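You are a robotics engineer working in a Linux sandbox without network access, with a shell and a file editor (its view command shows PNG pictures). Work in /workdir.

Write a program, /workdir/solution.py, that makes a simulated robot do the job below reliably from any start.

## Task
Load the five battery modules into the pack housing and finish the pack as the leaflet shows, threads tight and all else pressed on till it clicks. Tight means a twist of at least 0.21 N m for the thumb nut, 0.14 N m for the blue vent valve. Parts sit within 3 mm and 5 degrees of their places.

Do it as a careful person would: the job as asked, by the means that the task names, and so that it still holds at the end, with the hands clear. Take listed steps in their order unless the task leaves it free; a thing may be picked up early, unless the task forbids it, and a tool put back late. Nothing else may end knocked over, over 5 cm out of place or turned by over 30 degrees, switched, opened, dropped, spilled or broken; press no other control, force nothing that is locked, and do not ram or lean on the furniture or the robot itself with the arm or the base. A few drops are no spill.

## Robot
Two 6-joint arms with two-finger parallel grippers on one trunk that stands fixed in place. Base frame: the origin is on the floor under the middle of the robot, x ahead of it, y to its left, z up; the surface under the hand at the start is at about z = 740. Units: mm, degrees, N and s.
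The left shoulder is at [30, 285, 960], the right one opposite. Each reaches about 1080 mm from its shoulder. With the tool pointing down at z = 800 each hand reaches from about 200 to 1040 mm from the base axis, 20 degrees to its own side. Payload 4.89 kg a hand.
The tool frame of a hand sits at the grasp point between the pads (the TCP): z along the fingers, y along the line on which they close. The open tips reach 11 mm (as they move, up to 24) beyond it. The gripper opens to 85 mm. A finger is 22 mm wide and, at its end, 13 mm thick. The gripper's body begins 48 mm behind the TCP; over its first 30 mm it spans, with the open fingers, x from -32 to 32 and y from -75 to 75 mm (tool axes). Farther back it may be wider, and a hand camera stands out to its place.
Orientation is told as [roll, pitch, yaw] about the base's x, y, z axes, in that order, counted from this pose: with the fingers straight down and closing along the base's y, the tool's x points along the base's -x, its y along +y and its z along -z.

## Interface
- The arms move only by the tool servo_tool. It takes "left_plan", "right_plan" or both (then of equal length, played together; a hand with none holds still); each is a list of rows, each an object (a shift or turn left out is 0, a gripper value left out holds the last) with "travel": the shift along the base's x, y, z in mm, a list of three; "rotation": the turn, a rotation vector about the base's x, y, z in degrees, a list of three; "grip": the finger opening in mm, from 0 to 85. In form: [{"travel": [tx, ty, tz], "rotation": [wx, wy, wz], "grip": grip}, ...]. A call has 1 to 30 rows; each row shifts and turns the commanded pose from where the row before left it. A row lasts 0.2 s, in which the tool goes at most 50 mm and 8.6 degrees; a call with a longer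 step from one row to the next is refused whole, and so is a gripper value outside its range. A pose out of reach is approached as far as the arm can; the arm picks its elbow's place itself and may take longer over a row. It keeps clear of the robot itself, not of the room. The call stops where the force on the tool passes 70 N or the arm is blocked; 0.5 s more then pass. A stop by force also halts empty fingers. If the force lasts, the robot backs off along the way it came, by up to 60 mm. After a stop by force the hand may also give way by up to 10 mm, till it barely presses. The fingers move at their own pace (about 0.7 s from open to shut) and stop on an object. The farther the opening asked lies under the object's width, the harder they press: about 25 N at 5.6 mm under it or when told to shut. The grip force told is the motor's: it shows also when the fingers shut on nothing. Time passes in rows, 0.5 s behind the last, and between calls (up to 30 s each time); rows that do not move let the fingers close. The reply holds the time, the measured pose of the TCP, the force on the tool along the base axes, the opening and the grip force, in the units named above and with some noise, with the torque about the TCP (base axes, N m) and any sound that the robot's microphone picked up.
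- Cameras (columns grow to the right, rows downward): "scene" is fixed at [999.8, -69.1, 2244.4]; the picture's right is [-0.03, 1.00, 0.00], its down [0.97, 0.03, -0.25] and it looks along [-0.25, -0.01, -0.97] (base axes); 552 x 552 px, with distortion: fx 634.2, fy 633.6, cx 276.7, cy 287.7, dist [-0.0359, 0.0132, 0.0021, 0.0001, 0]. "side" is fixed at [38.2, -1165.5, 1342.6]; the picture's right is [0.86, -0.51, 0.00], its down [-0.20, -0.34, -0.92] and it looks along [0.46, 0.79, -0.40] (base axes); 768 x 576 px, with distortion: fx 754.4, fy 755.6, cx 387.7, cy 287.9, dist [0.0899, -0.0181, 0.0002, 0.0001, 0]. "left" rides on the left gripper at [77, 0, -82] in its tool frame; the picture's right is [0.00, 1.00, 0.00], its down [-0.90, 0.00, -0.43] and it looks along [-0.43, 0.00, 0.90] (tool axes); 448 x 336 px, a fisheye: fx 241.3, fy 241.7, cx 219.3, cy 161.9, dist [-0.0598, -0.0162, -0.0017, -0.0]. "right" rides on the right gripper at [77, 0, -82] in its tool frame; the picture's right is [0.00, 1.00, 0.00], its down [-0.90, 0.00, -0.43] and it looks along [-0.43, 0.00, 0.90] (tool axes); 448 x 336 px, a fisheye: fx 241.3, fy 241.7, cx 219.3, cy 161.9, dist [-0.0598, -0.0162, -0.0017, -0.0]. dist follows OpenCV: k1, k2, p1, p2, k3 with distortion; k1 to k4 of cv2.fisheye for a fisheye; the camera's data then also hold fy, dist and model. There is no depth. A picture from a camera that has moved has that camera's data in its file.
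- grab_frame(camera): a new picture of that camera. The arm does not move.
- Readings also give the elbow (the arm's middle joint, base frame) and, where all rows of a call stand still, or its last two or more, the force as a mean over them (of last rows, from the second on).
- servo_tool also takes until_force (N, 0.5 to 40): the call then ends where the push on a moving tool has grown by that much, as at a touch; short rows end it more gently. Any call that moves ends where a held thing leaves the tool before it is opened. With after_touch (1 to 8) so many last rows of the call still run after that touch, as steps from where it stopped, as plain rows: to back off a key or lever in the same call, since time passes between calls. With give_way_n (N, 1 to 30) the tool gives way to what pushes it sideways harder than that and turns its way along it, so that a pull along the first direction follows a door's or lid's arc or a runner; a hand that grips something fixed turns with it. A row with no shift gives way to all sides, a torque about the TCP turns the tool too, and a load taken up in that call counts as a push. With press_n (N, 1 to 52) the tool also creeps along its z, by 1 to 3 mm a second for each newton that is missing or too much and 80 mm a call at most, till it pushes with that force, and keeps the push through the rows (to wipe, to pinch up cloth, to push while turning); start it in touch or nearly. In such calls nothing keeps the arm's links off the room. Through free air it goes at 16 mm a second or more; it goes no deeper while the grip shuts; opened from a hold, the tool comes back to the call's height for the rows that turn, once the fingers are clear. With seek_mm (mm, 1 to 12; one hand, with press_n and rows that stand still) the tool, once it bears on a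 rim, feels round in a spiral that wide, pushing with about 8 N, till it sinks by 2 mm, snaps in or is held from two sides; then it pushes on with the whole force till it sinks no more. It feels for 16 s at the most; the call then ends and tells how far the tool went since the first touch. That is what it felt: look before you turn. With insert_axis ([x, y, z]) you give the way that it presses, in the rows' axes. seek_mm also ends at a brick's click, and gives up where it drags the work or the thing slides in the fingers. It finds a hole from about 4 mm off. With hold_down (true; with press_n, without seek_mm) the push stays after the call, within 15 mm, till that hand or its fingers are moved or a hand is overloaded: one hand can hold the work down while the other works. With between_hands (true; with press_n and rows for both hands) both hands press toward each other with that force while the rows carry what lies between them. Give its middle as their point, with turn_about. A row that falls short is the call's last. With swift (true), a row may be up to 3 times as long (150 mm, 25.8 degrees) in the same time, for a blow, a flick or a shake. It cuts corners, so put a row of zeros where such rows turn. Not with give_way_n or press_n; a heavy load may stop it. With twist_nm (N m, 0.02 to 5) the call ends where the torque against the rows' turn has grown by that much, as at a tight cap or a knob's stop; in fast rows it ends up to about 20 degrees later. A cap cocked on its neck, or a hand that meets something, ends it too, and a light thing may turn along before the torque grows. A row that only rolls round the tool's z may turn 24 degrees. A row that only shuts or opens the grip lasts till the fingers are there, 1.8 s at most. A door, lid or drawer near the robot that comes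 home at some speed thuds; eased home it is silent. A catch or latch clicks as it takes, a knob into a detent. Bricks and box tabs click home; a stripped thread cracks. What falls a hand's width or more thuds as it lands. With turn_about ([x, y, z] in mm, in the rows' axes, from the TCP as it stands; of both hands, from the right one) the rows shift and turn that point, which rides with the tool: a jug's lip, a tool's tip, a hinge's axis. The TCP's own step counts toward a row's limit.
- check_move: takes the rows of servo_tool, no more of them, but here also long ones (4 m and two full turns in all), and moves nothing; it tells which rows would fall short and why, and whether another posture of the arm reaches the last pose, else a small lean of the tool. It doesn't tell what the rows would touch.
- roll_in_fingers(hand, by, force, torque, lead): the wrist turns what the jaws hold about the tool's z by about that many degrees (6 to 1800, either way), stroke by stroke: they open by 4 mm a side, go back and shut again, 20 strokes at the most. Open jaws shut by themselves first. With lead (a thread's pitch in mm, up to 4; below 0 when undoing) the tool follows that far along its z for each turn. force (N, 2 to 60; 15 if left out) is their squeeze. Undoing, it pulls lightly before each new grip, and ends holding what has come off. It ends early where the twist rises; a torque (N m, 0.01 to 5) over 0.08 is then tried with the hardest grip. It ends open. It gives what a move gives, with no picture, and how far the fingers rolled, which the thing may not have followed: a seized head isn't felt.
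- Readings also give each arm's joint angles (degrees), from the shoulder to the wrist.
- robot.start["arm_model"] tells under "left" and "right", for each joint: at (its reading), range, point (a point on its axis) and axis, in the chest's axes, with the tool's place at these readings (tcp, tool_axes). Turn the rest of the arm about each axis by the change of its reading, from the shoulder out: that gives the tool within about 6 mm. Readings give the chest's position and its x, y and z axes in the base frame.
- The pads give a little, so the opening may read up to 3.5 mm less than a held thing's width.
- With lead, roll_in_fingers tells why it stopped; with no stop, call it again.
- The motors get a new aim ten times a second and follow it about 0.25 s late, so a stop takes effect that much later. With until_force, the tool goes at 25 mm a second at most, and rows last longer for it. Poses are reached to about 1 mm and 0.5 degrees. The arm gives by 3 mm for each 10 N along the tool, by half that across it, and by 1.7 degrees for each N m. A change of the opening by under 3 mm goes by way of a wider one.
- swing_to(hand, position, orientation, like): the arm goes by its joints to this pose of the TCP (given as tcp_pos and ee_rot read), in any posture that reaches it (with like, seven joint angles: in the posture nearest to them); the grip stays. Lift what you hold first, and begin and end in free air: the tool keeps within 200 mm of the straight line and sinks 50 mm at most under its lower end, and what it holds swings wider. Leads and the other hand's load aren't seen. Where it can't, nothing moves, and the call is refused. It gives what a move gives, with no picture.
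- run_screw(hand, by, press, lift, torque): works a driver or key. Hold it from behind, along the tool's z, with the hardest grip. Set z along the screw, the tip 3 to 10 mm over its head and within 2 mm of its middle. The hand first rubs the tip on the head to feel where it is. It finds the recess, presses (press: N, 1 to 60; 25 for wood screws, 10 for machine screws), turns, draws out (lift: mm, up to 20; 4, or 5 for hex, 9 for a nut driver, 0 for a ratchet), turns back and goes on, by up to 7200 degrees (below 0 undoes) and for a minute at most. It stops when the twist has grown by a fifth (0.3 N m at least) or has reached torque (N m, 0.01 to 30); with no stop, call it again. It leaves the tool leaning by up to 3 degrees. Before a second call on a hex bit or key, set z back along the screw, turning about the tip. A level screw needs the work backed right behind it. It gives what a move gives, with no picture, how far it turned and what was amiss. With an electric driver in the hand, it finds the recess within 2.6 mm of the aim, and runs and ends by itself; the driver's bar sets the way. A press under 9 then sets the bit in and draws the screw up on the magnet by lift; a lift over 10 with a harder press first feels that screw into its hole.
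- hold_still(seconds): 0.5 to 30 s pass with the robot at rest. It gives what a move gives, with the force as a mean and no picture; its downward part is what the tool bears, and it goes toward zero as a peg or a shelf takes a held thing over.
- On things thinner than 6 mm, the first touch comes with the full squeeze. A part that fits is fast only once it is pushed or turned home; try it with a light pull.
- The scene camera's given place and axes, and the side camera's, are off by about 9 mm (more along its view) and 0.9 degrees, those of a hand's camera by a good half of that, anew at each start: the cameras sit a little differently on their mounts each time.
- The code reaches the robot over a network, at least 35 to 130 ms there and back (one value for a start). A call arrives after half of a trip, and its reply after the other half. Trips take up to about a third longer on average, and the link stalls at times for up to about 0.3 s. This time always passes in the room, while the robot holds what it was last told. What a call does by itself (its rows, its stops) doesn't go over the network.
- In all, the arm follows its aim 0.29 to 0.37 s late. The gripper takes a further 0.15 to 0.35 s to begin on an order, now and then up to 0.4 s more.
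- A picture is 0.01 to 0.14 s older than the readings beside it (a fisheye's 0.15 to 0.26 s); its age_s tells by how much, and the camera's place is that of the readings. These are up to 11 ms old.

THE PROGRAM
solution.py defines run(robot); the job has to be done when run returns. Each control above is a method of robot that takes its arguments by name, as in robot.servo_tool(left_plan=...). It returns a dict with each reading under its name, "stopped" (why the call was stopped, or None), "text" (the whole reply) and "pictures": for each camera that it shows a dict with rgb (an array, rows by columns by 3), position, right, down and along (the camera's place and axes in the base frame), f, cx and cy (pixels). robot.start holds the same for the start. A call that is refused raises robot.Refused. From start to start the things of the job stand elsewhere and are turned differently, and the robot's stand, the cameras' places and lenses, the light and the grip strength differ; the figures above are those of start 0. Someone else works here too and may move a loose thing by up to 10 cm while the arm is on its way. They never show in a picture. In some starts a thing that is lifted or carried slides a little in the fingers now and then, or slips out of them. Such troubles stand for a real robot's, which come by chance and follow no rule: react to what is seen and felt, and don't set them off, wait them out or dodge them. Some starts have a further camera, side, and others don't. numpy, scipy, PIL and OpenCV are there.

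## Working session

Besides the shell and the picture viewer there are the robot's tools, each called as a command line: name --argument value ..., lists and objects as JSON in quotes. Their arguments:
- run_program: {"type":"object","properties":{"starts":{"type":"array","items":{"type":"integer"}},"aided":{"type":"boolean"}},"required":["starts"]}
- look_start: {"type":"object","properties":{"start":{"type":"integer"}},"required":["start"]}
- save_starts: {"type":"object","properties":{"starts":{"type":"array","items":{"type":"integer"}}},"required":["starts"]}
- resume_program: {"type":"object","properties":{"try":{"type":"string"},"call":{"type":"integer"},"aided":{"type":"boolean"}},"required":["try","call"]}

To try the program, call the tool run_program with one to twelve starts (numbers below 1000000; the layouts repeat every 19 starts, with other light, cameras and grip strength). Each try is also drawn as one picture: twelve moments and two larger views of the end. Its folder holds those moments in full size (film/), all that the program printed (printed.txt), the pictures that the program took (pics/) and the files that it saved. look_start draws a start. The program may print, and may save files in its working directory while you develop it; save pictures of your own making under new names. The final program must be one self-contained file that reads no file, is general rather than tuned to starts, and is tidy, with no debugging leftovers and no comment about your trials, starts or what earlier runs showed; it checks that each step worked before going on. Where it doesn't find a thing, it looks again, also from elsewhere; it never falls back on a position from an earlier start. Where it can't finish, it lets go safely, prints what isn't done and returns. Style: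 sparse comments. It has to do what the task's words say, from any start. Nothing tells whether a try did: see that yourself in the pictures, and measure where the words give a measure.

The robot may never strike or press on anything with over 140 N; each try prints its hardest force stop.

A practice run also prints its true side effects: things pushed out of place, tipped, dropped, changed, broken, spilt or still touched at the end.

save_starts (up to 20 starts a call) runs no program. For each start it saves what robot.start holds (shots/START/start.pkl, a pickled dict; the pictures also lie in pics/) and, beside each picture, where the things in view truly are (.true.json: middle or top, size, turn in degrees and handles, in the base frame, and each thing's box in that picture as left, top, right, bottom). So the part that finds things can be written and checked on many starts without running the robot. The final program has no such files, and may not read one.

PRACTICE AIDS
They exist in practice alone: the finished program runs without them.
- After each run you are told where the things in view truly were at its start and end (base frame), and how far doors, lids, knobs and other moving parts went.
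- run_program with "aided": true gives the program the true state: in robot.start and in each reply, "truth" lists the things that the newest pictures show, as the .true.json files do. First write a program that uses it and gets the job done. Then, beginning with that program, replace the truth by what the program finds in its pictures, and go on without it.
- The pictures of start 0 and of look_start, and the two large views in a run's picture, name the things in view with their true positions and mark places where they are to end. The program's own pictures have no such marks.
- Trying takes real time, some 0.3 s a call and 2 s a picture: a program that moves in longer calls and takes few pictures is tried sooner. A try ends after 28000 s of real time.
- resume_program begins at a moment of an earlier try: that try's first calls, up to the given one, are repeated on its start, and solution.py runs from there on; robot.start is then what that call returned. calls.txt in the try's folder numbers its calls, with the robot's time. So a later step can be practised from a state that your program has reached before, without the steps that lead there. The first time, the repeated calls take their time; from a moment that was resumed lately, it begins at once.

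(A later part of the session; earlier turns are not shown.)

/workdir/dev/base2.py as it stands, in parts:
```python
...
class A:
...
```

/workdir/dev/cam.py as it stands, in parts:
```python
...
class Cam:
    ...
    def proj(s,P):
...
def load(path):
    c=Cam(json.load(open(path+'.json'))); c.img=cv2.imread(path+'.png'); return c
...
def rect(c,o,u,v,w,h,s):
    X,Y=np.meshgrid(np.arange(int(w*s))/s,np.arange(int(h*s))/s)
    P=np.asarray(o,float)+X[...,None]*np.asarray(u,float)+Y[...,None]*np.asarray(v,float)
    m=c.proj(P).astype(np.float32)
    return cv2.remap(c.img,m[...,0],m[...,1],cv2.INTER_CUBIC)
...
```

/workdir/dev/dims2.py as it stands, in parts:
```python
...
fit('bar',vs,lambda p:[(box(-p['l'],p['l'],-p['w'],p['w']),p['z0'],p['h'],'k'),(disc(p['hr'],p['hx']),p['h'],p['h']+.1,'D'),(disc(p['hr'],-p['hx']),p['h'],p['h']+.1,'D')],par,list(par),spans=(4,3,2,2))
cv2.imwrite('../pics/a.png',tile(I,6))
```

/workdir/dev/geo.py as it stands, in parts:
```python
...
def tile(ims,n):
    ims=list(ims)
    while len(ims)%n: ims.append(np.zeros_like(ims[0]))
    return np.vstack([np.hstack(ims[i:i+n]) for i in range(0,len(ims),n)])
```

run_program --starts '[0,57,38,76]' --aided true

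```text
start 0: the program ran to its end; ended at 131 s after 86 calls; force stops 0; side effects: none; picture: runs/013_start0/film.png
truly, at the start (base frame, mm): small battery module middle [608.0, 323.0, 766.0], turned 19.0 degrees; small battery module middle [941.0, 261.0, 766.0], turned 90.0 degrees; small battery module middle [714.0, 360.0, 766.0], turned -163.0 degrees; small battery module middle [529.0, -403.0, 766.0], turned 3.0 degrees; small battery module middle [681.0, -380.0, 766.0], turned -175.0 degrees; black clamp bar middle [757.0, -3.0, 757.0], turned -89.0 degrees; thumb nut middle [837.0, 191.0, 749.0], turned 87.0 degrees; thumb nut middle [864.0, -280.0, 749.0], turned 38.0 degrees; orange busbar link middle [595.0, -512.0, 750.0], turned 4.0 degrees; orange busbar link middle [774.0, -323.0, 750.0], turned 90.0 degrees; orange busbar link middle [942.0, -354.0, 750.0], turned 105.0 degrees; orange busbar link middle [883.0, -381.0, 750.0], turned 101.0 degrees; red pole cover middle [797.0, 241.0, 751.0], turned 113.0 degrees; black pole cover middle [608.0, -286.0, 751.0], turned -19.0 degrees; yellow coolant cap middle [702.0, 257.0, 751.0], turned 168.0 degrees; yellow coolant cap middle [813.0, 50.0, 751.0], turned 19.0 degrees
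truly, at the end (base frame, mm): small battery module middle [608.0, 323.0, 766.0], turned 19.0 degrees; small battery module middle [941.0, 261.0, 766.0], turned 90.0 degrees; small battery module middle [714.0, 360.0, 766.0], turned -163.0 degrees; small battery module middle [585.0, -174.0, 789.0], turned -90.0 degrees; small battery module middle [585.0, -102.0, 789.0], turned 90.0 degrees; black clamp bar middle [757.0, -3.0, 757.0], turned -89.0 degrees; thumb nut middle [837.0, 191.0, 749.0], turned 87.0 degrees; thumb nut middle [864.0, -280.0, 749.0], turned 38.0 degrees; orange busbar link middle [540.0, -138.0, 813.0], turned 90.0 degrees; orange busbar link middle [774.0, -323.0, 750.0], turned 90.0 degrees; orange busbar link middle [942.0, -354.0, 750.0], turned 105.0 degrees; orange busbar link middle [883.0, -381.0, 750.0], turned 101.0 degrees; red pole cover middle [797.0, 241.0, 751.0], turned 113.0 degrees; black pole cover middle [608.0, -286.0, 751.0], turned -19.0 degrees; yellow coolant cap middle [702.0, 257.0, 751.0], turned 168.0 degrees; yellow coolant cap middle [813.0, 50.0, 751.0], turned 19.0 degrees
0.01 g 51.9 24.6 
  lifted 680.9 -381.1 878.9 R 0.0 0.0 95.1 F -0.2 0.0 -6.0 M 0.01 -0.04 0.01 g 51.9 24.6 
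  above 583.6 -101.8 831.0 R 0.1 -0.1 -0.4 F -0.4 0.9 -4.8 M -0.03 0.04 0.01 g 51.9 25.0 
   probe [ 0.5  0.3 -2.7] [0.6  1.2  1.3  0.02 0.02 0.  ]
  down exp 811.5 583.7 -101.8 811.4 R 0.1 -0.2 -0.4 F 0.2 -0.1 -2.1 M -0.03 0.14 0.02 g 51.9 24.4 stopped in row 8 (right hand): touch
  open 583.7 -101.8 811.4 R 0.1 -0.2 -0.4 F -0.8 -1.0 -0.3 M 0.01 -0.01 0.01 g 57.8 0.1 
mod0 grasp 528.0 -383.9 787.6 R 0.0 -0.1 92.8 F 0.9 -0.4 0.3 M -0.14 -0.08 0.11 g 52.0 24.5 
  lifted 526.3 -385.9 880.0 R 0.0 -0.2 92.8 F -0.4 -0.2 -5.0 M 0.11 0.02 0.01 g 52.0 24.6 
  above 604.1 -174.0 828.2 R 0.3 -0.2 0.0 F -0.1 0.2 -4.1 M 0.0 -0.1 0.02 g 52.0 24.5 
   probe [ 0.3  0.  -2.4] [ 0.1   0.7   1.8   0.03 -0.02  0.03]
   probe [ 0.4  0.7 -2. ] [ 0.    0.3  -0.2  -0.05 -0.01 -0.02]
  down exp 809.6 604.7 -173.3 822.9 R -0.2 0.2 0.0 F -0.3 0.3 -4.5 M 0.0 -0.09 -0.01 g 52.0 24.6 stopped in row 3 (right hand): touch
  open 604.6 -173.5 822.9 R 0.1 0.0 0.0 F 0.6 -0.4 0.3 M -0.01 0.0 0.01 g 57.4 0.1 
link grasp 596.0 -511.1 773.1 R 0.0 0.1 3.9 F 0.4 -1.1 0.4 M 0.03 0.01 -0.01 g 22.1 24.6 
  lifted 595.7 -510.7 880.2 R 0.0 0.1 3.9 F 0.0 0.2 0.2 M -0.03 -0.01 0.01 g 22.1 24.9 
  above 539.7 -136.6 850.0 R 0.1 -0.1 90.0 F -0.8 0.1 -0.6 M 0.0 0.02 -0.01 g 22.1 24.7 
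  TCP over bottom 33.10000000000002
  down 540.0 -137.1 835.8 R 0.1 0.0 90.0 F 1.6 -1.3 -2.0 M -0.09 0.02 -0.02 g 22.1 24.7 heard: snap | stopped in row 9 (right hand): touch
  push 540.0 -137.1 835.8 R 0.1 0.1 90.0 F -0.1 -3.5 2.2 M -0.07 0.06 0.01 g 22.1 24.7 
  push 540.0 -137.1 835.8 R 0.1 0.0 90.0 F -1.3 -2.0 6.6 M -0.05 0.05 -0.02 g 22.1 25.2 
  push 540.0 -137.1 835.8 R 0.1 0.0 90.0 F -3.1 -2.6 11.2 M -0.08 0.13 -0.01 g 22.1 25.3 
  push 540.0 -137.1 835.8 R 0.1 0.0 90.0 F -3.3 -2.5 13.9 M -0.08 0.13 0.01 g 22.1 25.3 
  open 540.0 -137.1 835.9 R 0.1 0.0 90.0 F -0.3 0.9 -0.3 M 0.02 -0.01 0.03 g 26.7 0.1 
  top 539.5 -137.3 846.4 R 0.1 0.0 90.0 F 0.4 -0.2 0.7 M -0.05 -0.03 0.01 g 0.1 20.0 stopped in row 8 (right hand): touch
  push 539.6 -137.6 846.3 R 0.0 -0.1 90.0 F -2.4 1.5 9.6 M -0.01 0.03 -0.02 g 0.1 15.0 
  push 539.6 -137.5 846.3 R 0.0 0.0 90.0 F -5.0 -2.8 19.8 M -0.04 0.11 -0.03 g 0.1 14.9 
  push 539.7 -137.5 846.3 R 0.1 0.0 90.0 F -9.1 -3.7 29.6 M -0.1 0.23 -0.02 g 0.1 15.0 
  push 539.6 -137.5 846.2 R -0.1 0.0 90.0 F -9.0 -3.4 38.8 M -0.11 0.23 0.01 g 0.1 14.6 
real 1797842156.2860808 1797842243.363179

start 57: the program ran to its end; ended at 187 s after 133 calls; force stops 0; side effects: none; picture: runs/013_start57/film.png
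truly, at the start (base frame, mm): small battery module middle [608.0, 323.0, 766.0], turned 19.0 degrees; small battery module middle [941.0, 262.0, 766.0], turned 90.0 degrees; small battery module middle [714.0, 361.0, 766.0], turned -163.0 degrees; small battery module middle [530.0, -402.0, 766.0], turned 3.0 degrees; small battery module middle [681.0, -380.0, 766.0], turned -175.0 degrees; black clamp bar middle [757.0, -3.0, 757.0], turned -89.0 degrees; thumb nut middle [837.0, 192.0, 749.0], turned 87.0 degrees; thumb nut middle [865.0, -279.0, 749.0], turned 38.0 degrees; orange busbar link middle [595.0, -511.0, 750.0], turned 4.0 degrees; orange busbar link middle [774.0, -323.0, 750.0], turned 90.0 degrees; orange busbar link middle [942.0, -354.0, 750.0], turned 105.0 degrees; orange busbar link middle [884.0, -381.0, 750.0], turned 101.0 degrees; red pole cover middle [797.0, 241.0, 751.0], turned 113.0 degrees; black pole cover middle [608.0, -286.0, 751.0], turned -19.0 degrees; yellow coolant cap middle [702.0, 257.0, 751.0], turned 168.0 degrees; yellow coolant cap middle [813.0, 50.0, 751.0], turned 19.0 degrees
truly, at the end (base frame, mm): small battery module middle [608.0, 323.0, 766.0], turned 19.0 degrees; small battery module middle [941.0, 262.0, 766.0], turned 90.0 degrees; small battery module middle [714.0, 361.0, 766.0], turned -163.0 degrees; small battery module middle [530.0, -402.0, 766.0], turned 3.0 degrees; small battery module middle [681.0, -380.0, 766.0], turned -175.0 degrees; black clamp bar middle [757.0, -3.0, 757.0], turned -89.0 degrees; thumb nut middle [837.0, 192.0, 749.0], turned 87.0 degrees; thumb nut middle [865.0, -279.0, 749.0], turned 38.0 degrees; orange busbar link middle [595.0, -511.0, 750.0], turned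 4.0 degrees; orange busbar link middle [774.0, -323.0, 750.0], turned 90.0 degrees; orange busbar link middle [942.0, -354.0, 750.0], turned 105.0 degrees; orange busbar link middle [884.0, -381.0, 750.0], turned 101.0 degrees; red pole cover middle [797.0, 241.0, 751.0], turned 113.0 degrees; black pole cover middle [608.0, -286.0, 751.0], turned -19.0 degrees; yellow coolant cap middle [702.0, 257.0, 751.0], turned 168.0 degrees; yellow coolant cap middle [684.0, -155.0, 794.0], turned 19.0 degrees
1 1.3 M 0.12 0.02 0.0 g 14.0 34.7 
  push 684.1 4.1 828.7 R -0.2 -0.3 90.0 F 0.0 0.7 -0.5 M 0.0 0.0 -0.02 g 14.0 35.2 
  push 684.2 4.2 828.4 R -0.3 -0.2 90.0 F -0.7 -0.2 2.9 M 0.02 0.04 -0.01 g 14.0 34.1 
  push 684.0 4.8 827.3 R -0.2 -0.3 90.0 F -1.8 -0.4 4.4 M 0.06 0.08 0.01 g 14.0 35.1 heard: snap
  push 684.0 4.7 827.3 R -0.2 -0.4 90.0 F -2.5 0.9 8.3 M 0.03 0.12 -0.01 g 14.0 34.7 
  open 684.4 3.9 827.4 R 0.3 -0.1 90.0 F -0.2 0.2 0.6 M -0.01 0.01 -0.02 g 17.9 0.1 
  top 684.3 4.8 848.1 R 0.3 -0.1 90.0 F -0.1 -0.1 0.1 M -0.03 -0.01 -0.03 g 0.2 27.4 stopped in row 7 (right hand): touch
  push 684.2 4.8 848.0 R 0.2 -0.1 90.0 F -0.9 -0.8 7.6 M -0.02 0.02 -0.04 g 0.2 24.9 
  push 684.2 4.9 848.0 R 0.0 -0.1 90.0 F -3.6 -1.9 16.9 M -0.05 0.09 0.0 g 0.2 25.0 
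  push 684.2 4.9 848.0 R 0.0 -0.1 90.0 F -5.2 -2.9 24.1 M -0.11 0.12 0.0 g 0.2 25.1 
  push 684.2 4.9 848.0 R -0.1 -0.1 90.1 F -7.1 -4.7 31.3 M -0.11 0.19 -0.02 g 0.2 25.0 
  push 684.2 4.9 847.9 R -0.3 0.0 90.1 F -5.9 -6.9 38.7 M -0.17 0.19 0.06 g 0.2 24.8 
ctl grasp 944.0 356.4 779.1 R -0.1 -0.1 82.0 F -0.1 0.1 1.3 M 0.0 -0.01 0.0 g 34.2 35.2 
  lifted 944.8 356.5 879.7 R 0.0 -0.1 82.0 F -0.8 0.5 -1.5 M -0.02 0.0 -0.02 g 34.2 34.8 
  above 683.5 104.5 827.2 R -0.2 -0.1 89.9 F 0.1 -0.6 -1.0 M -0.01 0.01 -0.01 g 34.2 34.8 
  TCP over bottom 39.10000000000002
  down 684.0 104.2 817.0 R -0.1 -0.1 89.9 F 0.6 0.0 -1.7 M 0.01 0.05 0.0 g 34.2 34.7 heard: snap | stopped in row 7 (left hand): touch
  push 684.1 104.2 817.0 R -0.1 -0.1 89.9 F -3.4 -0.6 2.0 M 0.03 0.07 0.0 g 34.2 34.8 
  push 684.1 104.2 817.0 R -0.1 -0.1 89.9 F -4.1 -0.6 4.9 M 0.0 0.12 0.01 g 34.2 34.8 
  push 684.0 104.2 817.0 R -0.1 -0.1 89.9 F -1.4 -1.6 9.9 M 0.07 0.21 0.03 g 34.2 34.8 
  push 684.0 104.2 817.0 R -0.1 -0.1 89.9 F -2.5 -1.2 14.4 M 0.01 0.24 -0.02 g 34.2 34.7 
  open 684.0 104.2 817.0 R -0.1 -0.1 89.9 F 0.9 0.2 0.2 M -0.03 0.06 -0.01 g 39.1 0.1 
  top 683.8 104.7 834.2 R -0.1 -0.1 89.9 F -0.2 -0.8 1.4 M -0.02 0.04 0.0 g 0.0 27.2 stopped in row 7 (left hand): touch
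  push 683.8 104.8 834.1 R -0.1 0.0 89.9 F -1.7 0.5 8.8 M 0.0 0.05 0.06 g 0.0 25.1 
  push 683.8 104.8 834.1 R 0.0 0.0 89.9 F -6.4 0.7 15.5 M -0.03 0.19 0.0 g 0.0 25.0 
  push 683.8 104.8 834.1 R -0.1 0.0 89.9 F -8.4 1.4 25.6 M 0.03 0.23 -0.02 g 0.0 24.5 
  push 683.8 104.8 834.1 R -0.1 0.0 89.9 F -9.9 2.7 32.1 M 0.07 0.31 0.01 g 0.0 24.8 
  push 683.8 104.7 834.0 R -0.3 -0.1 89.9 F -10.6 5.0 42.5 M 0.08 0.32 0.01 g 0.0 25.0 
real 1797842152.7994914 1797842273.7147093

start 38: the program ran to its end; ended at 196 s after 97 calls; force stops 0; side effects: none; picture: runs/013_start38/film.png
truly, at the start (base frame, mm): small battery module middle [608.0, 323.0, 766.0], turned 19.0 degrees; small battery module middle [941.0, 261.0, 766.0], turned 90.0 degrees; small battery module middle [714.0, 360.0, 766.0], turned -163.0 degrees; small battery module middle [529.0, -403.0, 766.0], turned 3.0 degrees; small battery module middle [681.0, -380.0, 766.0], turned -175.0 degrees; black clamp bar middle [757.0, -3.0, 757.0], turned -89.0 degrees; thumb nut middle [837.0, 191.0, 749.0], turned 87.0 degrees; thumb nut middle [864.0, -280.0, 749.0], turned 38.0 degrees; orange busbar link middle [595.0, -512.0, 750.0], turned 4.0 degrees; orange busbar link middle [774.0, -323.0, 750.0], turned 90.0 degrees; orange busbar link middle [942.0, -354.0, 750.0], turned 105.0 degrees; orange busbar link middle [883.0, -381.0, 750.0], turned 101.0 degrees; red pole cover middle [797.0, 241.0, 751.0], turned 113.0 degrees; black pole cover middle [608.0, -286.0, 751.0], turned -19.0 degrees; yellow coolant cap middle [702.0, 257.0, 751.0], turned 168.0 degrees; yellow coolant cap middle [813.0, 50.0, 751.0], turned 19.0 degrees
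truly, at the end (base frame, mm): small battery module middle [608.0, 323.0, 766.0], turned 19.0 degrees; small battery module middle [941.0, 261.0, 766.0], turned 90.0 degrees; small battery module middle [714.0, 360.0, 766.0], turned -163.0 degrees; small battery module middle [529.0, -403.0, 766.0], turned 3.0 degrees; small battery module middle [681.0, -380.0, 766.0], turned -175.0 degrees; black clamp bar middle [586.0, -30.0, 805.0], turned -90.0 degrees; thumb nut middle [837.0, 191.0, 749.0], turned 87.0 degrees; thumb nut middle [585.0, -228.0, 819.0], turned 15.0 degrees; orange busbar link middle [595.0, -512.0, 750.0], turned 4.0 degrees; orange busbar link middle [774.0, -323.0, 750.0], turned 90.0 degrees; orange busbar link middle [942.0, -354.0, 750.0], turned 105.0 degrees; orange busbar link middle [883.0, -381.0, 750.0], turned 101.0 degrees; red pole cover middle [797.0, 241.0, 751.0], turned 113.0 degrees; black pole cover middle [608.0, -286.0, 751.0], turned -19.0 degrees; yellow coolant cap middle [702.0, 257.0, 751.0], turned 168.0 degrees; yellow coolant cap middle [813.0, 50.0, 751.0], turned 19.0 degrees
.03 0.0 0.02 g 29.3 36.8 
   t 110.5 156.3
  turn 585.7 -227.6 848.9 R -0.1 0.1 -150.1 F -1.1 2.0 4.5 M 0.03 0.01 0.03 g 29.3 37.0 
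   t 121.1 156.2
  turn 585.0 -228.0 847.0 R -0.1 -0.3 -149.9 F -0.4 -0.8 2.7 M -0.04 -0.01 0.03 g 29.3 36.7 
   t 132.2 156.1
  turn 585.4 -228.0 845.4 R 0.0 0.0 -149.9 F 0.0 -0.2 0.5 M -0.05 0.03 -0.01 g 29.2 37.6 
   t 142.6 156.1
  turn 585.3 -227.8 844.2 R 0.1 -0.1 -150.2 F 0.2 3.1 3.6 M 0.04 0.06 0.08 g 29.2 36.6 
   t 152.8 156.4
  turn 585.3 -227.8 842.5 R 0.0 -0.1 -150.3 F -0.6 3.5 2.2 M 0.0 0.0 0.03 g 29.2 36.2 
   t 163.1 156.5
  turn 585.0 -228.1 842.0 R 0.0 -0.3 111.8 F 0.9 -0.4 -0.5 M 0.04 -0.02 -0.16 g 28.7 36.5 stopped in row 4 (right hand): the torque grew by the amount asked; the commanded pose is now the measured one
   t 170.9 -105.8
   truth [{'centre': [837.0, 191.0, 749.0], 'yaw': 87.0, 'tilt': 0, 'foot_top_z': [740.0, 759.0]}, {'centre': [585.0, -228.0, 819.0], 'yaw': 37.0, 'tilt': 0, 'foot_top_z': [810.0, 829.0]}]
  tighten 585.0 -228.1 842.0 R -0.1 -0.3 110.0 F -0.3 -0.1 -0.2 M -0.02 0.01 0.12 g 28.7 36.6 
  tighten 585.0 -228.1 842.0 R -0.1 -0.3 107.2 F 0.7 0.0 -0.2 M 0.01 -0.03 0.12 g 28.7 36.7 
  tighten 585.0 -228.1 842.0 R 0.0 -0.3 104.0 F 0.0 -0.6 0.0 M 0.0 -0.03 0.18 g 28.7 36.7 
  tighten 585.0 -228.2 842.0 R -0.1 -0.3 101.3 F 1.8 0.1 -0.1 M -0.12 0.05 0.25 g 28.7 36.9 
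  tighten 585.0 -228.1 842.0 R -0.1 -0.3 98.1 F 0.6 -0.3 0.7 M -0.08 -0.06 0.28 g 28.7 37.1 
  tighten 585.0 -228.0 842.0 R 0.0 -0.3 95.4 F -0.6 0.0 0.7 M 0.13 0.17 0.2 g 29.0 37.0 
  tighten 585.0 -228.0 842.0 R -0.1 -0.3 92.4 F 2.3 -0.2 0.1 M 0.06 0.11 0.3 g 29.0 36.2 
  tighten 585.0 -228.3 842.0 R -0.1 -0.4 89.5 F -0.8 3.1 -0.5 M 0.03 -0.18 0.44 g 29.0 36.8 
  tighten 585.0 -228.4 842.0 R 0.0 -0.4 86.6 F 0.8 -0.3 -0.2 M -0.05 -0.12 0.4 g 29.8 36.9 
  tighten 585.0 -228.2 842.0 R 0.0 -0.4 83.6 F -0.7 -0.6 0.2 M 0.11 0.21 0.41 g 29.8 36.5 
  tighten 585.0 -228.1 841.9 R 0.0 -0.4 80.6 F -0.1 0.3 1.0 M 0.07 0.04 0.38 g 29.8 36.8 
  tighten 585.0 -228.1 841.9 R 0.0 -0.4 77.4 F -0.1 -0.5 0.4 M -0.05 0.08 0.41 g 30.0 36.8 
  tighten 585.0 -228.0 841.9 R 0.0 -0.5 74.3 F -0.7 0.2 0.8 M -0.01 -0.03 0.31 g 30.0 37.1 
  tighten 584.9 -228.4 841.9 R 0.0 -0.5 71.1 F -1.1 2.3 -0.3 M 0.0 -0.09 0.25 g 30.0 36.8 
   truth [{'centre': [837.0, 191.0, 749.0], 'yaw': 87.0, 'tilt': 0, 'foot_top_z': [740.0, 759.0]}, {'centre': [585.0, -228.0, 819.0], 'yaw': 15.0, 'tilt': 0, 'foot_top_z': [810.0, 829.0]}]
real 1797842151.3141837 1797842288.2117143

start 76: the program ran to its end; ended at 105 s after 54 calls; force stops 0; side effects: none; picture: runs/013_start76/film.png
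truly, at the start (base frame, mm): small battery module middle [608.0, 323.0, 766.0], turned 19.0 degrees; small battery module middle [941.0, 262.0, 766.0], turned 90.0 degrees; small battery module middle [714.0, 361.0, 766.0], turned -163.0 degrees; small battery module middle [530.0, -402.0, 766.0], turned 3.0 degrees; small battery module middle [681.0, -380.0, 766.0], turned -175.0 degrees; black clamp bar middle [757.0, -3.0, 757.0], turned -89.0 degrees; thumb nut middle [837.0, 192.0, 749.0], turned 87.0 degrees; thumb nut middle [865.0, -279.0, 749.0], turned 38.0 degrees; orange busbar link middle [595.0, -511.0, 750.0], turned 4.0 degrees; orange busbar link middle [774.0, -323.0, 750.0], turned 90.0 degrees; orange busbar link middle [942.0, -354.0, 750.0], turned 105.0 degrees; orange busbar link middle [884.0, -381.0, 750.0], turned 101.0 degrees; red pole cover middle [797.0, 241.0, 751.0], turned 113.0 degrees; black pole cover middle [608.0, -286.0, 751.0], turned -19.0 degrees; yellow coolant cap middle [702.0, 257.0, 751.0], turned 168.0 degrees; yellow coolant cap middle [813.0, 50.0, 751.0], turned 19.0 degrees
truly, at the end (base frame, mm): small battery module middle [608.0, 323.0, 766.0], turned 19.0 degrees; small battery module middle [941.0, 262.0, 766.0], turned 90.0 degrees; small battery module middle [714.0, 361.0, 766.0], turned -163.0 degrees; small battery module middle [530.0, -402.0, 766.0], turned 3.0 degrees; small battery module middle [681.0, -380.0, 766.0], turned -175.0 degrees; black clamp bar middle [757.0, -3.0, 757.0], turned -89.0 degrees; thumb nut middle [837.0, 192.0, 749.0], turned 87.0 degrees; thumb nut middle [865.0, -279.0, 749.0], turned 38.0 degrees; orange busbar link middle [595.0, -511.0, 750.0], turned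 4.0 degrees; orange busbar link middle [774.0, -323.0, 750.0], turned 90.0 degrees; orange busbar link middle [942.0, -354.0, 750.0], turned 105.0 degrees; orange busbar link middle [884.0, -381.0, 750.0], turned 101.0 degrees; red pole cover middle [797.0, 241.0, 751.0], turned 113.0 degrees; black pole cover middle [608.0, -286.0, 751.0], turned -19.0 degrees; yellow coolant cap middle [702.0, 257.0, 751.0], turned 168.0 degrees; yellow coolant cap middle [813.0, 50.0, 751.0], turned 19.0 degrees
 832.0 R 0.0 0.0 150.1 F -0.2 2.9 -0.7 M 0.08 0.01 -0.01 g 27.7 40.1 stopped in row 5 (right hand): touch
  push 684.0 -80.6 832.3 R 0.0 0.1 150.1 F 0.4 1.1 1.3 M 0.04 -0.03 -0.01 g 27.7 39.6 
  turn 683.6 -80.8 830.7 R -0.4 -0.1 -150.3 F -0.3 3.3 0.2 M 0.13 0.0 0.0 g 27.7 39.6 
   t 37.8 167.9
  turn 685.2 -79.3 829.9 R -0.2 0.3 -150.3 F 4.7 5.8 1.3 M 0.12 -0.13 0.03 g 27.0 39.1 
   t 48.0 167.9
  turn 685.0 -79.1 828.7 R -0.1 0.3 -150.3 F 3.5 4.4 1.1 M 0.09 -0.17 0.04 g 27.3 39.5 
   t 58.6 168.0
  turn 684.3 -79.3 827.3 R 0.2 0.2 -149.9 F 0.8 5.1 0.9 M -0.06 -0.07 0.01 g 27.4 39.8 
   t 69.3 167.7
  turn 683.2 -79.5 825.9 R 0.0 0.0 -16.5 F 0.0 1.2 0.5 M 0.03 -0.07 -0.15 g 27.2 39.2 stopped in row 11 (right hand): the torque grew by the amount asked; the commanded pose is now the measured one
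   t 79.0 34.3
   truth [{'centre': [837.0, 192.0, 749.0], 'yaw': 87.0, 'tilt': 0, 'foot_top_z': [740.0, 759.0]}, {'centre': [865.0, -279.0, 749.0], 'yaw': 38.0, 'tilt': 0, 'foot_top_z': [740.0, 759.0]}]
  tighten 683.2 -79.5 825.9 R 0.0 0.0 -18.0 F 0.3 0.0 -0.6 M 0.01 0.0 0.18 g 27.2 39.8 
  tighten 683.1 -79.5 825.9 R 0.1 -0.1 -20.8 F 3.0 2.2 0.1 M 0.03 -0.01 0.23 g 27.2 39.7 
  tighten 683.2 -79.4 825.9 R 0.0 0.0 -24.0 F 0.3 0.4 0.7 M 0.0 0.05 0.23 g 27.2 40.4 
  tighten 683.2 -79.4 825.9 R 0.1 -0.1 -26.7 F 3.1 1.4 0.0 M -0.02 0.0 0.25 g 27.2 40.7 
  tighten 683.3 -79.3 825.9 R 0.1 0.0 -29.8 F 0.2 0.4 0.8 M -0.01 0.02 0.38 g 27.2 39.7 
  tighten 683.2 -79.2 826.0 R 0.0 -0.1 -32.0 F 0.2 -0.1 0.4 M -0.04 0.01 0.78 g 27.2 39.5 
  tighten 683.3 -79.2 826.4 R 0.0 -0.1 -35.1 F 0.5 -0.9 0.0 M 0.0 -0.02 0.65 g 27.4 39.6 
  tighten 683.3 -79.1 826.8 R 0.0 -0.1 -38.4 F 0.4 -0.7 3.4 M -0.04 -0.02 0.53 g 27.4 39.1 
  tighten 683.1 -78.9 826.9 R 0.1 -0.1 -41.5 F 0.5 4.4 2.2 M -0.07 0.05 0.52 g 28.0 39.5 
  tighten 683.3 -79.0 826.9 R 0.1 -0.1 -44.6 F 0.4 -0.1 2.4 M -0.04 0.02 0.54 g 28.0 39.4 
  tighten 683.3 -78.9 826.9 R 0.1 -0.1 -47.3 F -0.1 -0.3 3.5 M 0.0 -0.02 0.56 g 28.0 40.1 
  tighten 683.3 -78.8 826.9 R 0.1 -0.1 -50.9 F 0.4 0.6 2.1 M -0.04 0.01 0.3 g 28.0 40.3 
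  tighten 683.3 -78.7 826.9 R 0.1 -0.1 -54.1 F 0.2 0.9 4.0 M 0.01 -0.01 0.29 g 28.0 39.7 
  tighten 683.3 -78.6 827.1 R 0.1 -0.1 -56.7 F 0.3 0.3 2.8 M -0.02 -0.03 0.38 g 27.0 39.7 
   truth [{'centre': [837.0, 192.0, 749.0], 'yaw': 87.0, 'tilt': 0, 'foot_top_z': [740.0, 759.0]}, {'centre': [865.0, -279.0, 749.0], 'yaw': 38.0, 'tilt': 0, 'foot_top_z': [740.0, 759.0]}]
real 1797842159.6453474 1797842236.3949864
```

```bash
cd /workdir; ls runs | tail -4; tail -qn1 runs/013*/printed.txt
```

```text
013_start0
013_start38
013_start57
013_start76
real 1797842156.2860808 1797842243.363179
real 1797842151.3141837 1797842288.2117143
real 1797842152.7994914 1797842273.7147093
real 1797842159.6453474 1797842236.3949864
```

```bash
cd /workdir; head -26 runs/013_start57/printed.txt | cut -c1-150 | grep -v "^  push.*g 0\."; cd dev; python - <<'EOF'
from geo import *
ims=[]
for n in range(19):
    c=load(f'../shots/{n}/pics/000_scene')
    im=rect(c,[1200,700,750],[0,-1,0],[-1,0,0],1400,850,.33); cv2.putText(im,str(n),(3,15),0,.6,(0,255,0),2); ims.append(im)
cv2.imwrite('../pics/a.png',tile(ims,4))
EOF
```

```text
/workdir/runs/013_start57
yellow grasp 812.6 49.1 773.9 R 0.3 0.2 -0.4 F 0.2 -1.0 0.3 M 0.03 0.01 -0.01 g 24.7 35.4 
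  lifted 812.2 49.0 879.1 R 0.3 0.2 -0.4 F -0.2 0.5 0.5 M -0.02 0.04 -0.01 g 24.7 34.5 
  above 684.1 -154.5 834.4 R -0.2 0.0 0.1 F -1.0 -0.2 -1.3 M 0.01 0.01 0.01 g 24.7 34.7 
  TCP over bottom 33.89999999999998
  down 683.9 -154.4 829.0 R -0.2 0.0 0.1 F -0.9 -0.1 -0.1 M -0.02 0.05 -0.01 g 24.7 34.5 stopped in row 5 (right hand): touch
  push 683.9 -154.7 827.4 R -0.2 0.0 0.0 F -0.2 0.6 0.4 M -0.01 0.0 -0.01 g 24.7 34.4 
  push 683.8 -154.5 825.5 R -0.2 0.0 0.0 F -0.4 0.8 0.5 M -0.03 -0.01 0.0 g 24.7 35.0 
  push 683.8 -154.6 823.4 R -0.2 0.0 0.0 F 0.8 -0.5 -0.4 M -0.02 0.01 -0.02 g 24.7 35.1 
  push 683.9 -154.6 821.6 R -0.2 0.0 0.0 F -0.5 0.3 -0.5 M 0.04 0.01 0.01 g 24.7 34.1 
  push 683.3 -154.9 819.1 R -0.2 0.0 0.0 F -1.2 0.6 -0.6 M 0.03 0.01 0.03 g 24.7 34.6 
  push 683.0 -154.9 817.2 R -0.2 0.0 0.0 F 0.3 0.2 1.1 M 0.03 0.0 -0.02 g 24.7 35.4 
  push 683.1 -154.8 817.0 R -0.2 -0.1 0.0 F -1.8 -0.6 4.6 M 0.01 0.04 -0.01 g 24.7 34.5 
  push 683.5 -154.7 816.8 R -0.2 -0.1 0.1 F -1.3 -0.3 8.4 M -0.02 0.06 -0.01 g 24.7 35.0 
  open 682.9 -155.0 816.1 R -0.2 0.0 0.0 F -0.3 -0.2 -0.5 M -0.04 0.0 -0.02 g 29.9 0.0 
  top 684.5 -154.9 830.4 R -0.2 0.0 0.1 F -0.3 0.5 0.9 M -0.02 0.01 -0.02 g 0.1 24.4 stopped in row 7 (right hand): touch
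plug grasp 852.4 -165.0 789.3 R 0.1 -0.4 21.5 F -0.3 -0.4 -0.2 M 0.01 -0.04 -0.03 g 14.0 34.8 
  lifted 852.2 -164.2 877.7 R 0.0 0.0 21.5 F -0.7 -0.1 -1.5 M 0.01 0.0 -0.01 g 14.0 34.8 
  above 683.9 4.7 844.6 R -0.3 -0.2 90.0 F -0.4 -0.3 -0.5 M 0.0 -0.05 0.04 g 14.0 34.7 
  TCP over bottom 49.299999999999955
```

View /workdir/pics/a.png

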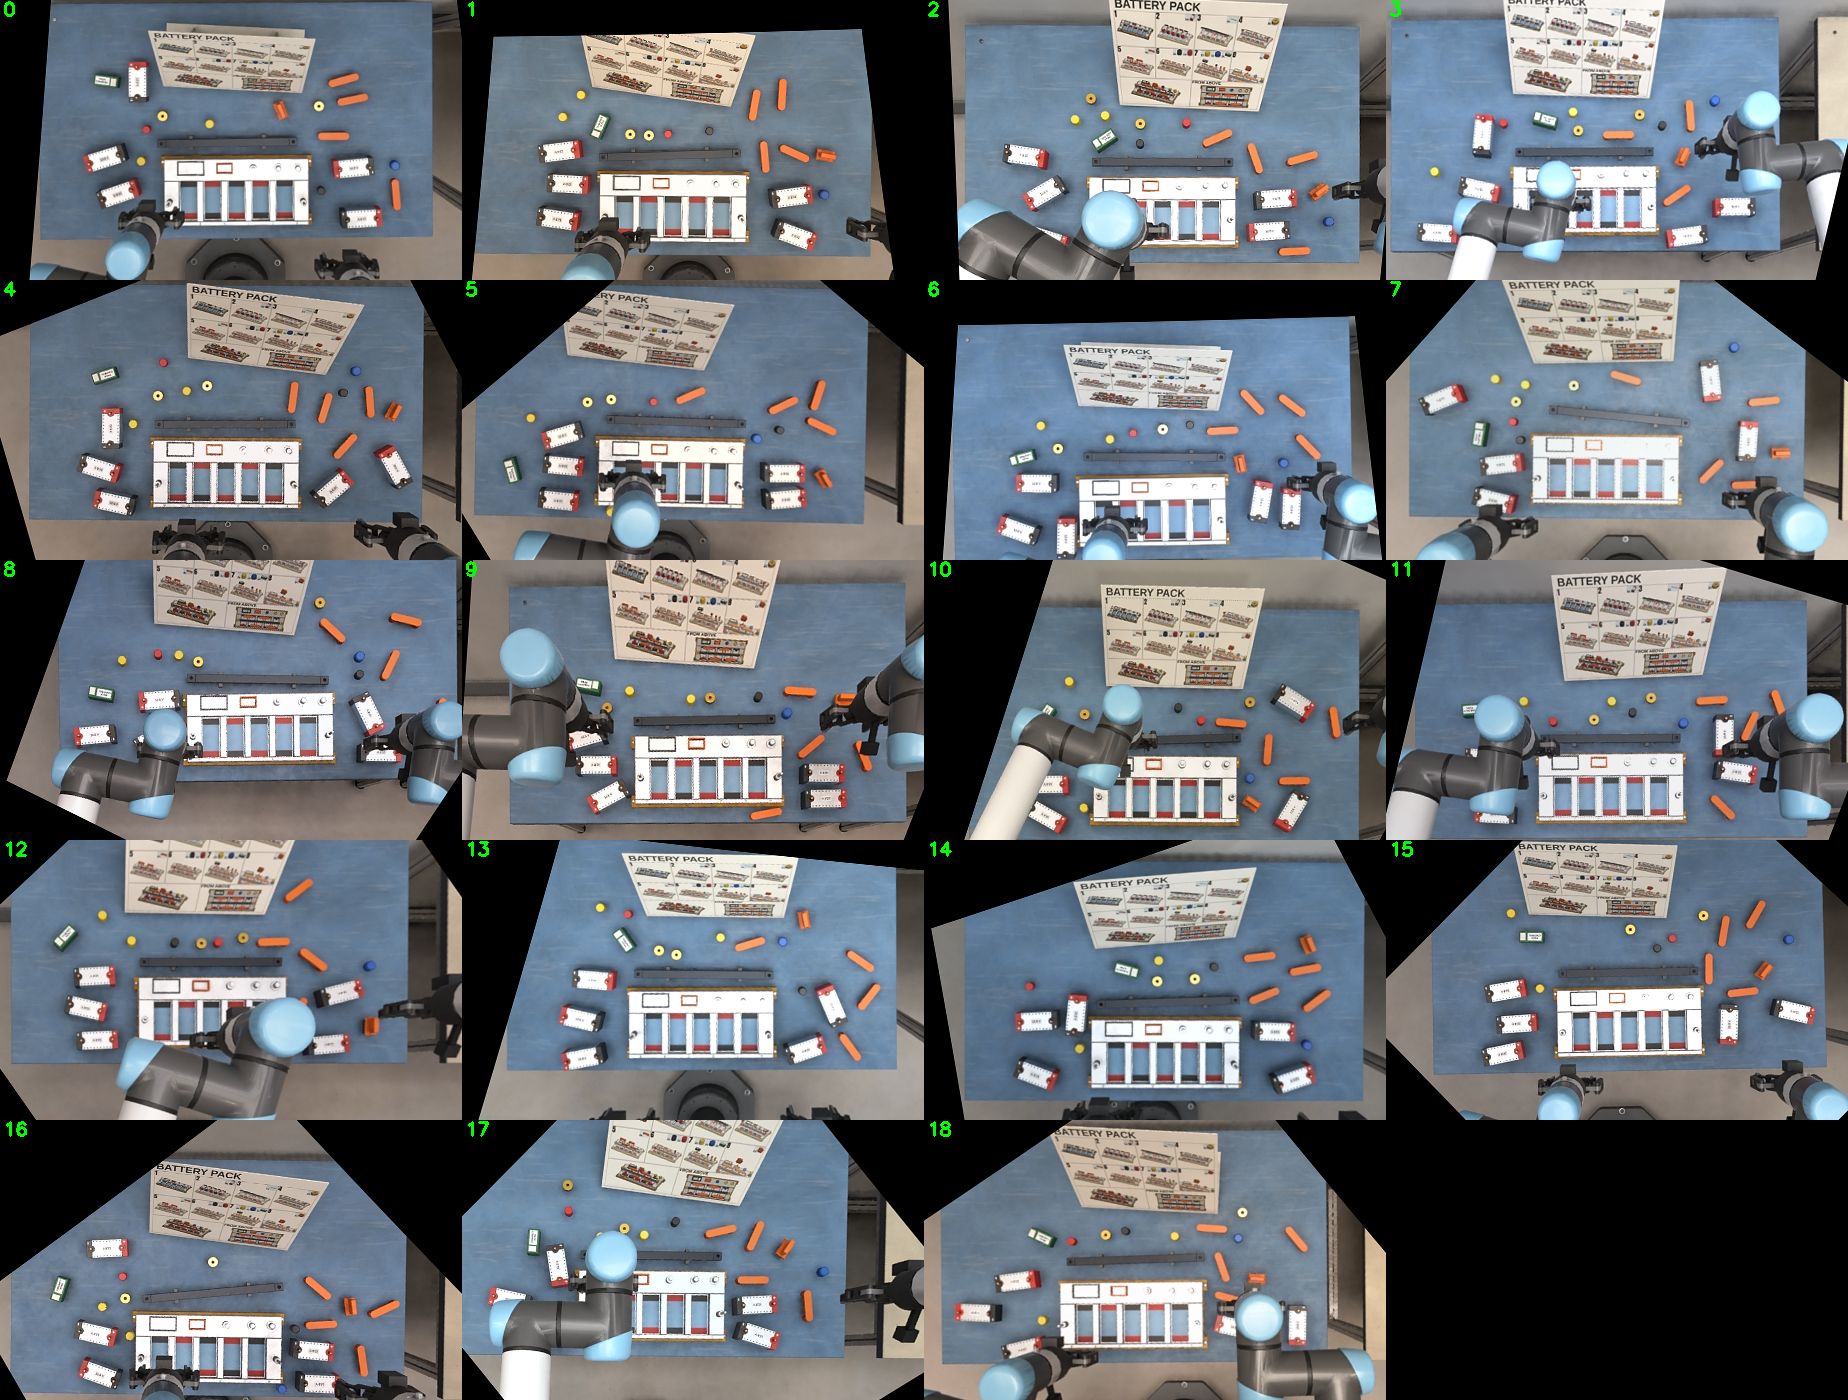

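```bash
cd /workdir; sed -n 16,30p runs/013_start57/printed.txt | cut -c1-170; python - <<'EOF'
import json,pickle,numpy as np
for n in range(19):
    T=json.load(open(f'shots/{n}/pics/000_scene.true.json'))['things']; s=pickle.load(open(f'shots/{n}/start.pkl','rb'))
    P=np.array([t['centre'] for t in T]); print(n,len(T),P.min(0)[:2],P.max(0)[:2],s['left_tcp_pos'],s['right_tcp_pos'],s['left_ee_rot'][2],s['chest position'][2],list(s['pictures'])[-1])
print(s['arm_model']['left'])
EOF
```

```text
  top 684.5 -154.9 830.4 R -0.2 0.0 0.1 F -0.3 0.5 0.9 M -0.02 0.01 -0.02 g 0.1 24.4 stopped in row 7 (right hand): touch
  push 684.3 -155.0 830.2 R -0.1 -0.3 0.1 F 0.0 -0.2 8.3 M 0.04 0.01 -0.02 g 0.1 25.2 
  push 684.1 -155.0 828.7 R -0.1 -0.3 0.1 F -1.7 0.2 16.0 M 0.01 0.08 0.01 g 0.1 24.9 heard: snap
  push 684.2 -154.9 828.7 R -0.1 -0.3 0.1 F -2.8 -1.2 23.6 M -0.01 0.16 -0.01 g 0.1 25.3 
  push 684.3 -154.9 828.6 R -0.1 -0.3 0.1 F -5.4 -1.4 30.8 M 0.01 0.21 0.03 g 0.1 24.9 
  push 684.4 -154.9 828.6 R -0.1 -0.4 0.1 F -6.9 -2.9 37.6 M -0.02 0.29 0.01 g 0.1 24.8 
  push 684.6 -154.9 828.5 R -0.1 -0.4 0.1 F -9.0 -3.2 45.6 M -0.05 0.34 -0.02 g 0.1 24.9 
plug grasp 852.4 -165.0 789.3 R 0.1 -0.4 21.5 F -0.3 -0.4 -0.2 M 0.01 -0.04 -0.03 g 14.0 34.8 
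  lifted 852.2 -164.2 877.7 R 0.0 0.0 21.5 F -0.7 -0.1 -1.5 M 0.01 0.0 -0.01 g 14.0 34.8 
  above 683.9 4.7 844.6 R -0.3 -0.2 90.0 F -0.4 -0.3 -0.5 M 0.0 -0.05 0.04 g 14.0 34.7 
  TCP over bottom 49.299999999999955
  down 684.3 4.2 838.7 R -0.2 -0.2 90.0 F 0.5 -0.8 0.0 M 0.0 0.01 0.0 g 14.0 35.0 stopped in row 6 (right hand): touch
  push 683.5 4.0 836.6 R -0.3 -0.3 90.0 F 0.6 2.0 -0.5 M 0.08 -0.02 -0.01 g 14.0 34.8 
  push 683.7 4.1 834.9 R -0.2 -0.4 90.0 F -0.9 2.4 0.0 M 0.15 -0.02 0.0 g 14.0 34.9 
  push 684.1 4.2 832.7 R -0.3 -0.2 90.0 F -0.5 1.2 -0.2 M 0.05 -0.04 0.0 g 14.0 34.4 
0 16 [ 529. -512.] [942. 360.] [637.8, 155.4, 1053.3] [517.4, -296.7, 1040.2] 0.0 960.1 side
1 16 [ 482. -290.] [898. 408.] [569.3, 185.7, 1068.0] [598.1, -358.1, 1082.3] 0.0 959.9 side
2 16 [ 444. -448.] [900. 376.] [473.8, 24.8, 1119.6] [568.7, -481.2, 1019.1] 0.0 960.1 side
3 16 [ 499. -400.] [882. 578.] [530.3, 181.8, 1039.8] [673.1, -221.1, 1015.6] 0.0 960.1 side
4 16 [ 523. -480.] [940. 396.] [551.4, 101.2, 1076.9] [569.7, -309.0, 1084.1] 0.0 960.0 side
5 16 [ 487. -385.] [853. 494.] [670.8, 192.0, 1033.5] [477.2, -293.5, 1115.7] 0.0 960.1 side
6 16 [ 436. -445.] [827. 416.] [551.6, 98.5, 1061.6] [636.5, -376.5, 1029.6] 0.0 960.1 side
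7 16 [ 517. -450.] [885. 505.] [524.3, 198.7, 1083.7] [583.5, -333.0, 1071.6] 0.0 959.8 side
8 16 [ 583. -617.] [1032.  407.] [533.1, 173.8, 1091.8] [557.1, -356.9, 1023.4] 0.0 959.9 side
9 16 [ 433. -492.] [801. 449.] [555.2, 268.9, 1090.8] [593.0, -314.1, 1019.6] 0.0 960.0 side
10 16 [ 428. -547.] [840. 352.] [554.8, 79.0, 1049.9] [588.0, -492.8, 1093.7] 0.0 959.9 side
11 16 [ 433. -486.] [781. 410.] [559.3, 212.8, 1029.8] [547.6, -289.4, 1056.3] 0.0 960.0 side
12 16 [ 564. -307.] [1022.  440.] [545.4, 129.8, 1094.3] [607.6, -262.6, 1071.5] 0.0 960.0 side
13 16 [ 562. -538.] [1010.  330.] [551.2, 101.0, 1061.3] [548.8, -301.7, 1048.5] 0.0 960.0 side
14 16 [ 488. -479.] [845. 371.] [550.8, 104.1, 1119.7] [526.7, -333.4, 1119.1] 0.1 960.2 side
15 16 [ 574. -522.] [996. 349.] [549.0, 113.3, 1089.0] [553.0, -363.3, 1115.1] 0.0 960.1 side
16 16 [ 413. -457.] [803. 404.] [525.7, 194.7, 1060.6] [518.8, -212.4, 1119.5] 0.0 959.9 side
17 16 [ 518. -354.] [965. 537.] [612.2, 279.1, 1042.4] [588.8, -281.6, 1088.4] 0.0 959.9 side
18 16 [ 509. -433.] [921. 539.] [542.0, 142.5, 1049.8] [652.7, -272.4, 1074.8] 0.0 959.9 side
{'at': [15.98, 7.85, 0.0, 95.27, 103.14, 89.99, 15.98], 'range': [[-170.0, 170.0], [-95.0, 112.0], [0.0, 0.0], [2.0, 164.0], [-66.0, 273.0], [-170.0, 170.0], [-175.0, 175.0]], 'point': [[60.0, 420.0, 0.0], [22.0, 287.3, 0.0], [22.0, 287.3, 0.0], [113.9, 397.3, 421.0], [480.9, 292.2, 332.0], [445.9, 170.1, 332.0], [542.1, 142.6, 232.0]], 'axis': [[0.0, 0.0, -1.0], [0.2752, 0.9614, 0.0], [0.0, 0.0, 0.0], [0.2752, 0.9614, 0.0], [-0.2752, -0.9614, 0.0], [0.9614, -0.2752, 0.0003], [-0.0002, 0.0003, 1.0]], 'slides': [False, False, False, False, False, False, False], 'tcp': [542.1, 142.5, 90.0], 'tool_axes': [[-1.0, -0.0001, -0.0002], [-0.0001, 1.0, -0.0003], [0.0002, -0.0003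, -1.0]]}
```

```bash
cd /workdir; python - <<'EOF'
import json,pickle,numpy as np
for n in range(19):
    T=json.load(open(f'shots/{n}/pics/000_scene.true.json'))['things']; s=pickle.load(open(f'shots/{n}/start.pkl','rb'))
    ax=[np.array(s['arm_model'][h]['point'][0][:2]) for h in ('left','right')]
    out=[]
    for t in T:
        d=min(np.linalg.norm(np.array(t['centre'][:2])-a) for a in ax)
        if d>860: out.append((t['name'][:12],t['centre'][:2],round(d),t['yaw']))
    print(n,ax[0],out)
m=s['arm_model']['left']; P=np.array(m['point']); A=np.array(m['axis'])
for i,j in((1,3),(3,4),(4,5),(5,6)):
    d=P[j]-P[i]; a=A[1]; print(i,j,round(np.linalg.norm(d-a*(d@a)),1),round(d@a,1))
print((P[1]-P[0])@A[1],(P[6]-P[0])@A[1])
EOF
```

```text
0 [ 60. 420.] [('small batter', [941.0, 261.0], 895, 90.0), ('orange busba', [942.0, -354.0], 884, 105.0)]
1 [ 60. 420.] []
2 [ 60. 420.] [('thumb nut', [900.0, 185.0], 872, 77.0)]
3 [ 60. 420.] [('thumb nut', [873.0, -48.0], 894, 79.0), ('yellow coola', [882.0, 155.0], 864, 112.0)]
4 [ 60. 420.] [('thumb nut', [872.0, 79.0], 881, 61.0), ('red pole cov', [940.0, 211.0], 904, 142.0)]
5 [ 60. 420.] [('orange busba', [844.0, 11.0], 884, -65.0)]
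6 [ 60. 420.] []
7 [ 60. 420.] [('orange busba', [885.0, -35.0], 910, -106.0)]
8 [ 60. 420.] [('thumb nut', [862.0, 99.0], 864, -147.0), ('thumb nut', [1032.0, -264.0], 984, 112.0), ('orange busba', [950.0, -301.0], 898, -134.0), ('orange busba', [978.0, -519.0], 923, 75.0), ('yellow coola', [882.0, 157.0], 863, 165.0)]
9 [ 60. 420.] []
10 [ 60. 420.] []
11 [ 60. 420.] []
12 [ 60. 420.] [('thumb nut', [866.0, 98.0], 868, -100.0), ('thumb nut', [882.0, -26.0], 912, -44.0), ('orange busba', [1022.0, -191.0], 989, -53.0), ('orange busba', [870.0, -116.0], 865, -89.0), ('red pole cov', [869.0, 47.0], 891, -90.0), ('yellow coola', [949.0, 392.0], 889, -21.0)]
13 [ 60. 420.] [('thumb nut', [880.0, 100.0], 880, -171.0), ('thumb nut', [867.0, 47.0], 889, -124.0), ('orange busba', [899.0, -176.0], 874, 106.0), ('red pole cov', [990.0, 195.0], 957, 129.0), ('yellow coola', [919.0, -87.0], 921, 163.0), ('yellow coola', [1010.0, 277.0], 961, 17.0)]
14 [ 60. 420.] [('yellow coola', [832.0, -9.0], 875, -103.0)]
15 [ 60. 420.] [('thumb nut', [940.0, -39.0], 959, -106.0), ('thumb nut', [977.0, -261.0], 931, 176.0), ('orange busba', [929.0, -322.0], 875, 169.0), ('orange busba', [977.0, -419.0], 917, -31.0), ('red pole cov', [911.0, -165.0], 888, -124.0), ('black pole c', [881.0, -119.0], 874, 1.0), ('yellow coola', [996.0, 321.0], 941, 101.0)]
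16 [ 60. 420.] []
17 [ 60. 420.] [('thumb nut', [965.0, 371.0], 906, -64.0), ('black pole c', [862.0, 48.0], 884, -19.0)]
18 [ 60. 420.] [('thumb nut', [921.0, -268.0], 874, 171.0), ('black pole c', [868.0, 92.0], 872, 30.0), ('yellow coola', [850.0, -60.0], 868, 163.0)]
1 3 425.0 131.0
3 4 392.0 -0.0
4 5 0.0 -127.0
5 6 141.5 0.0
-138.03538 -134.01843999999997
```

```bash
cd /workdir/dev; python - <<'EOF'
from geo import *
import json
ims=[]
for n in range(19):
    c=load(f'../shots/{n}/pics/000_scene'); T=json.load(open(f'../shots/{n}/pics/000_scene.true.json'))['things']
    g=np.stack(np.meshgrid(np.arange(450,950,15),np.arange(-500,500,15),[740]),-1).reshape(-1,3); uv=c.proj(g).round().astype(int); m=((uv>=0)&(uv<552)).all(1)
    px=c.img[uv[m,1],uv[m,0],::-1].astype(float); blue=px[:,2]-px[:,0]; tab=np.median(px[blue>np.median(blue)],0)
    print(n,c.img.shape[:2],round(c.fx),c.p.round(),tab,end=' | ')
    row=[]
    for nm in ('thumb','yellow','red pole','black pole','orange','small'):
        t=[t for t in T if t['name'].startswith(nm)][-1]; b=t['box']; u=((b[0]+b[2])/2,(b[1]+b[3])/2)
        row.append(cv2.resize(cv2.getRectSubPix(c.img,(24,24) if nm not in('orange','small') else (60,60),u),(96,96),interpolation=cv2.INTER_CUBIC))
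    print(); ims.append(np.vstack(row))
cv2.imwrite('../pics/a.png',np.hstack(ims))
EOF
```

```text
0 (552, 552) 634 [1000.  -69. 2244.] [ 94. 113. 133.] | 
1 (552, 552) 527 [ 806.   45. 1891.] [110. 125. 138.] | 
2 (552, 552) 495 [ 418.  -47. 1896.] [116. 142. 163.] | 
3 (552, 552) 596 [ 280.  135. 2294.] [117. 148. 181.] | 
4 (552, 552) 467 [ 850.   38. 1900.] [ 95. 111. 128.] | 
5 (552, 552) 491 [ 901.  226. 1903.] [103. 123. 144.] | 
6 (552, 552) 664 [ 826.   -6. 2274.] [109. 140. 172.] | 
7 (552, 552) 469 [ 722.  -92. 1956.] [122. 144. 165.] | 
8 (552, 552) 693 [ 347.  133. 2273.] [104. 122. 145.] | 
9 (552, 552) 466 [ 274.   83. 1874.] [105. 123. 143.] | Traceback (most recent call last):
  File "<stdin>", line 11, in <module>
KeyError: 'box'
```

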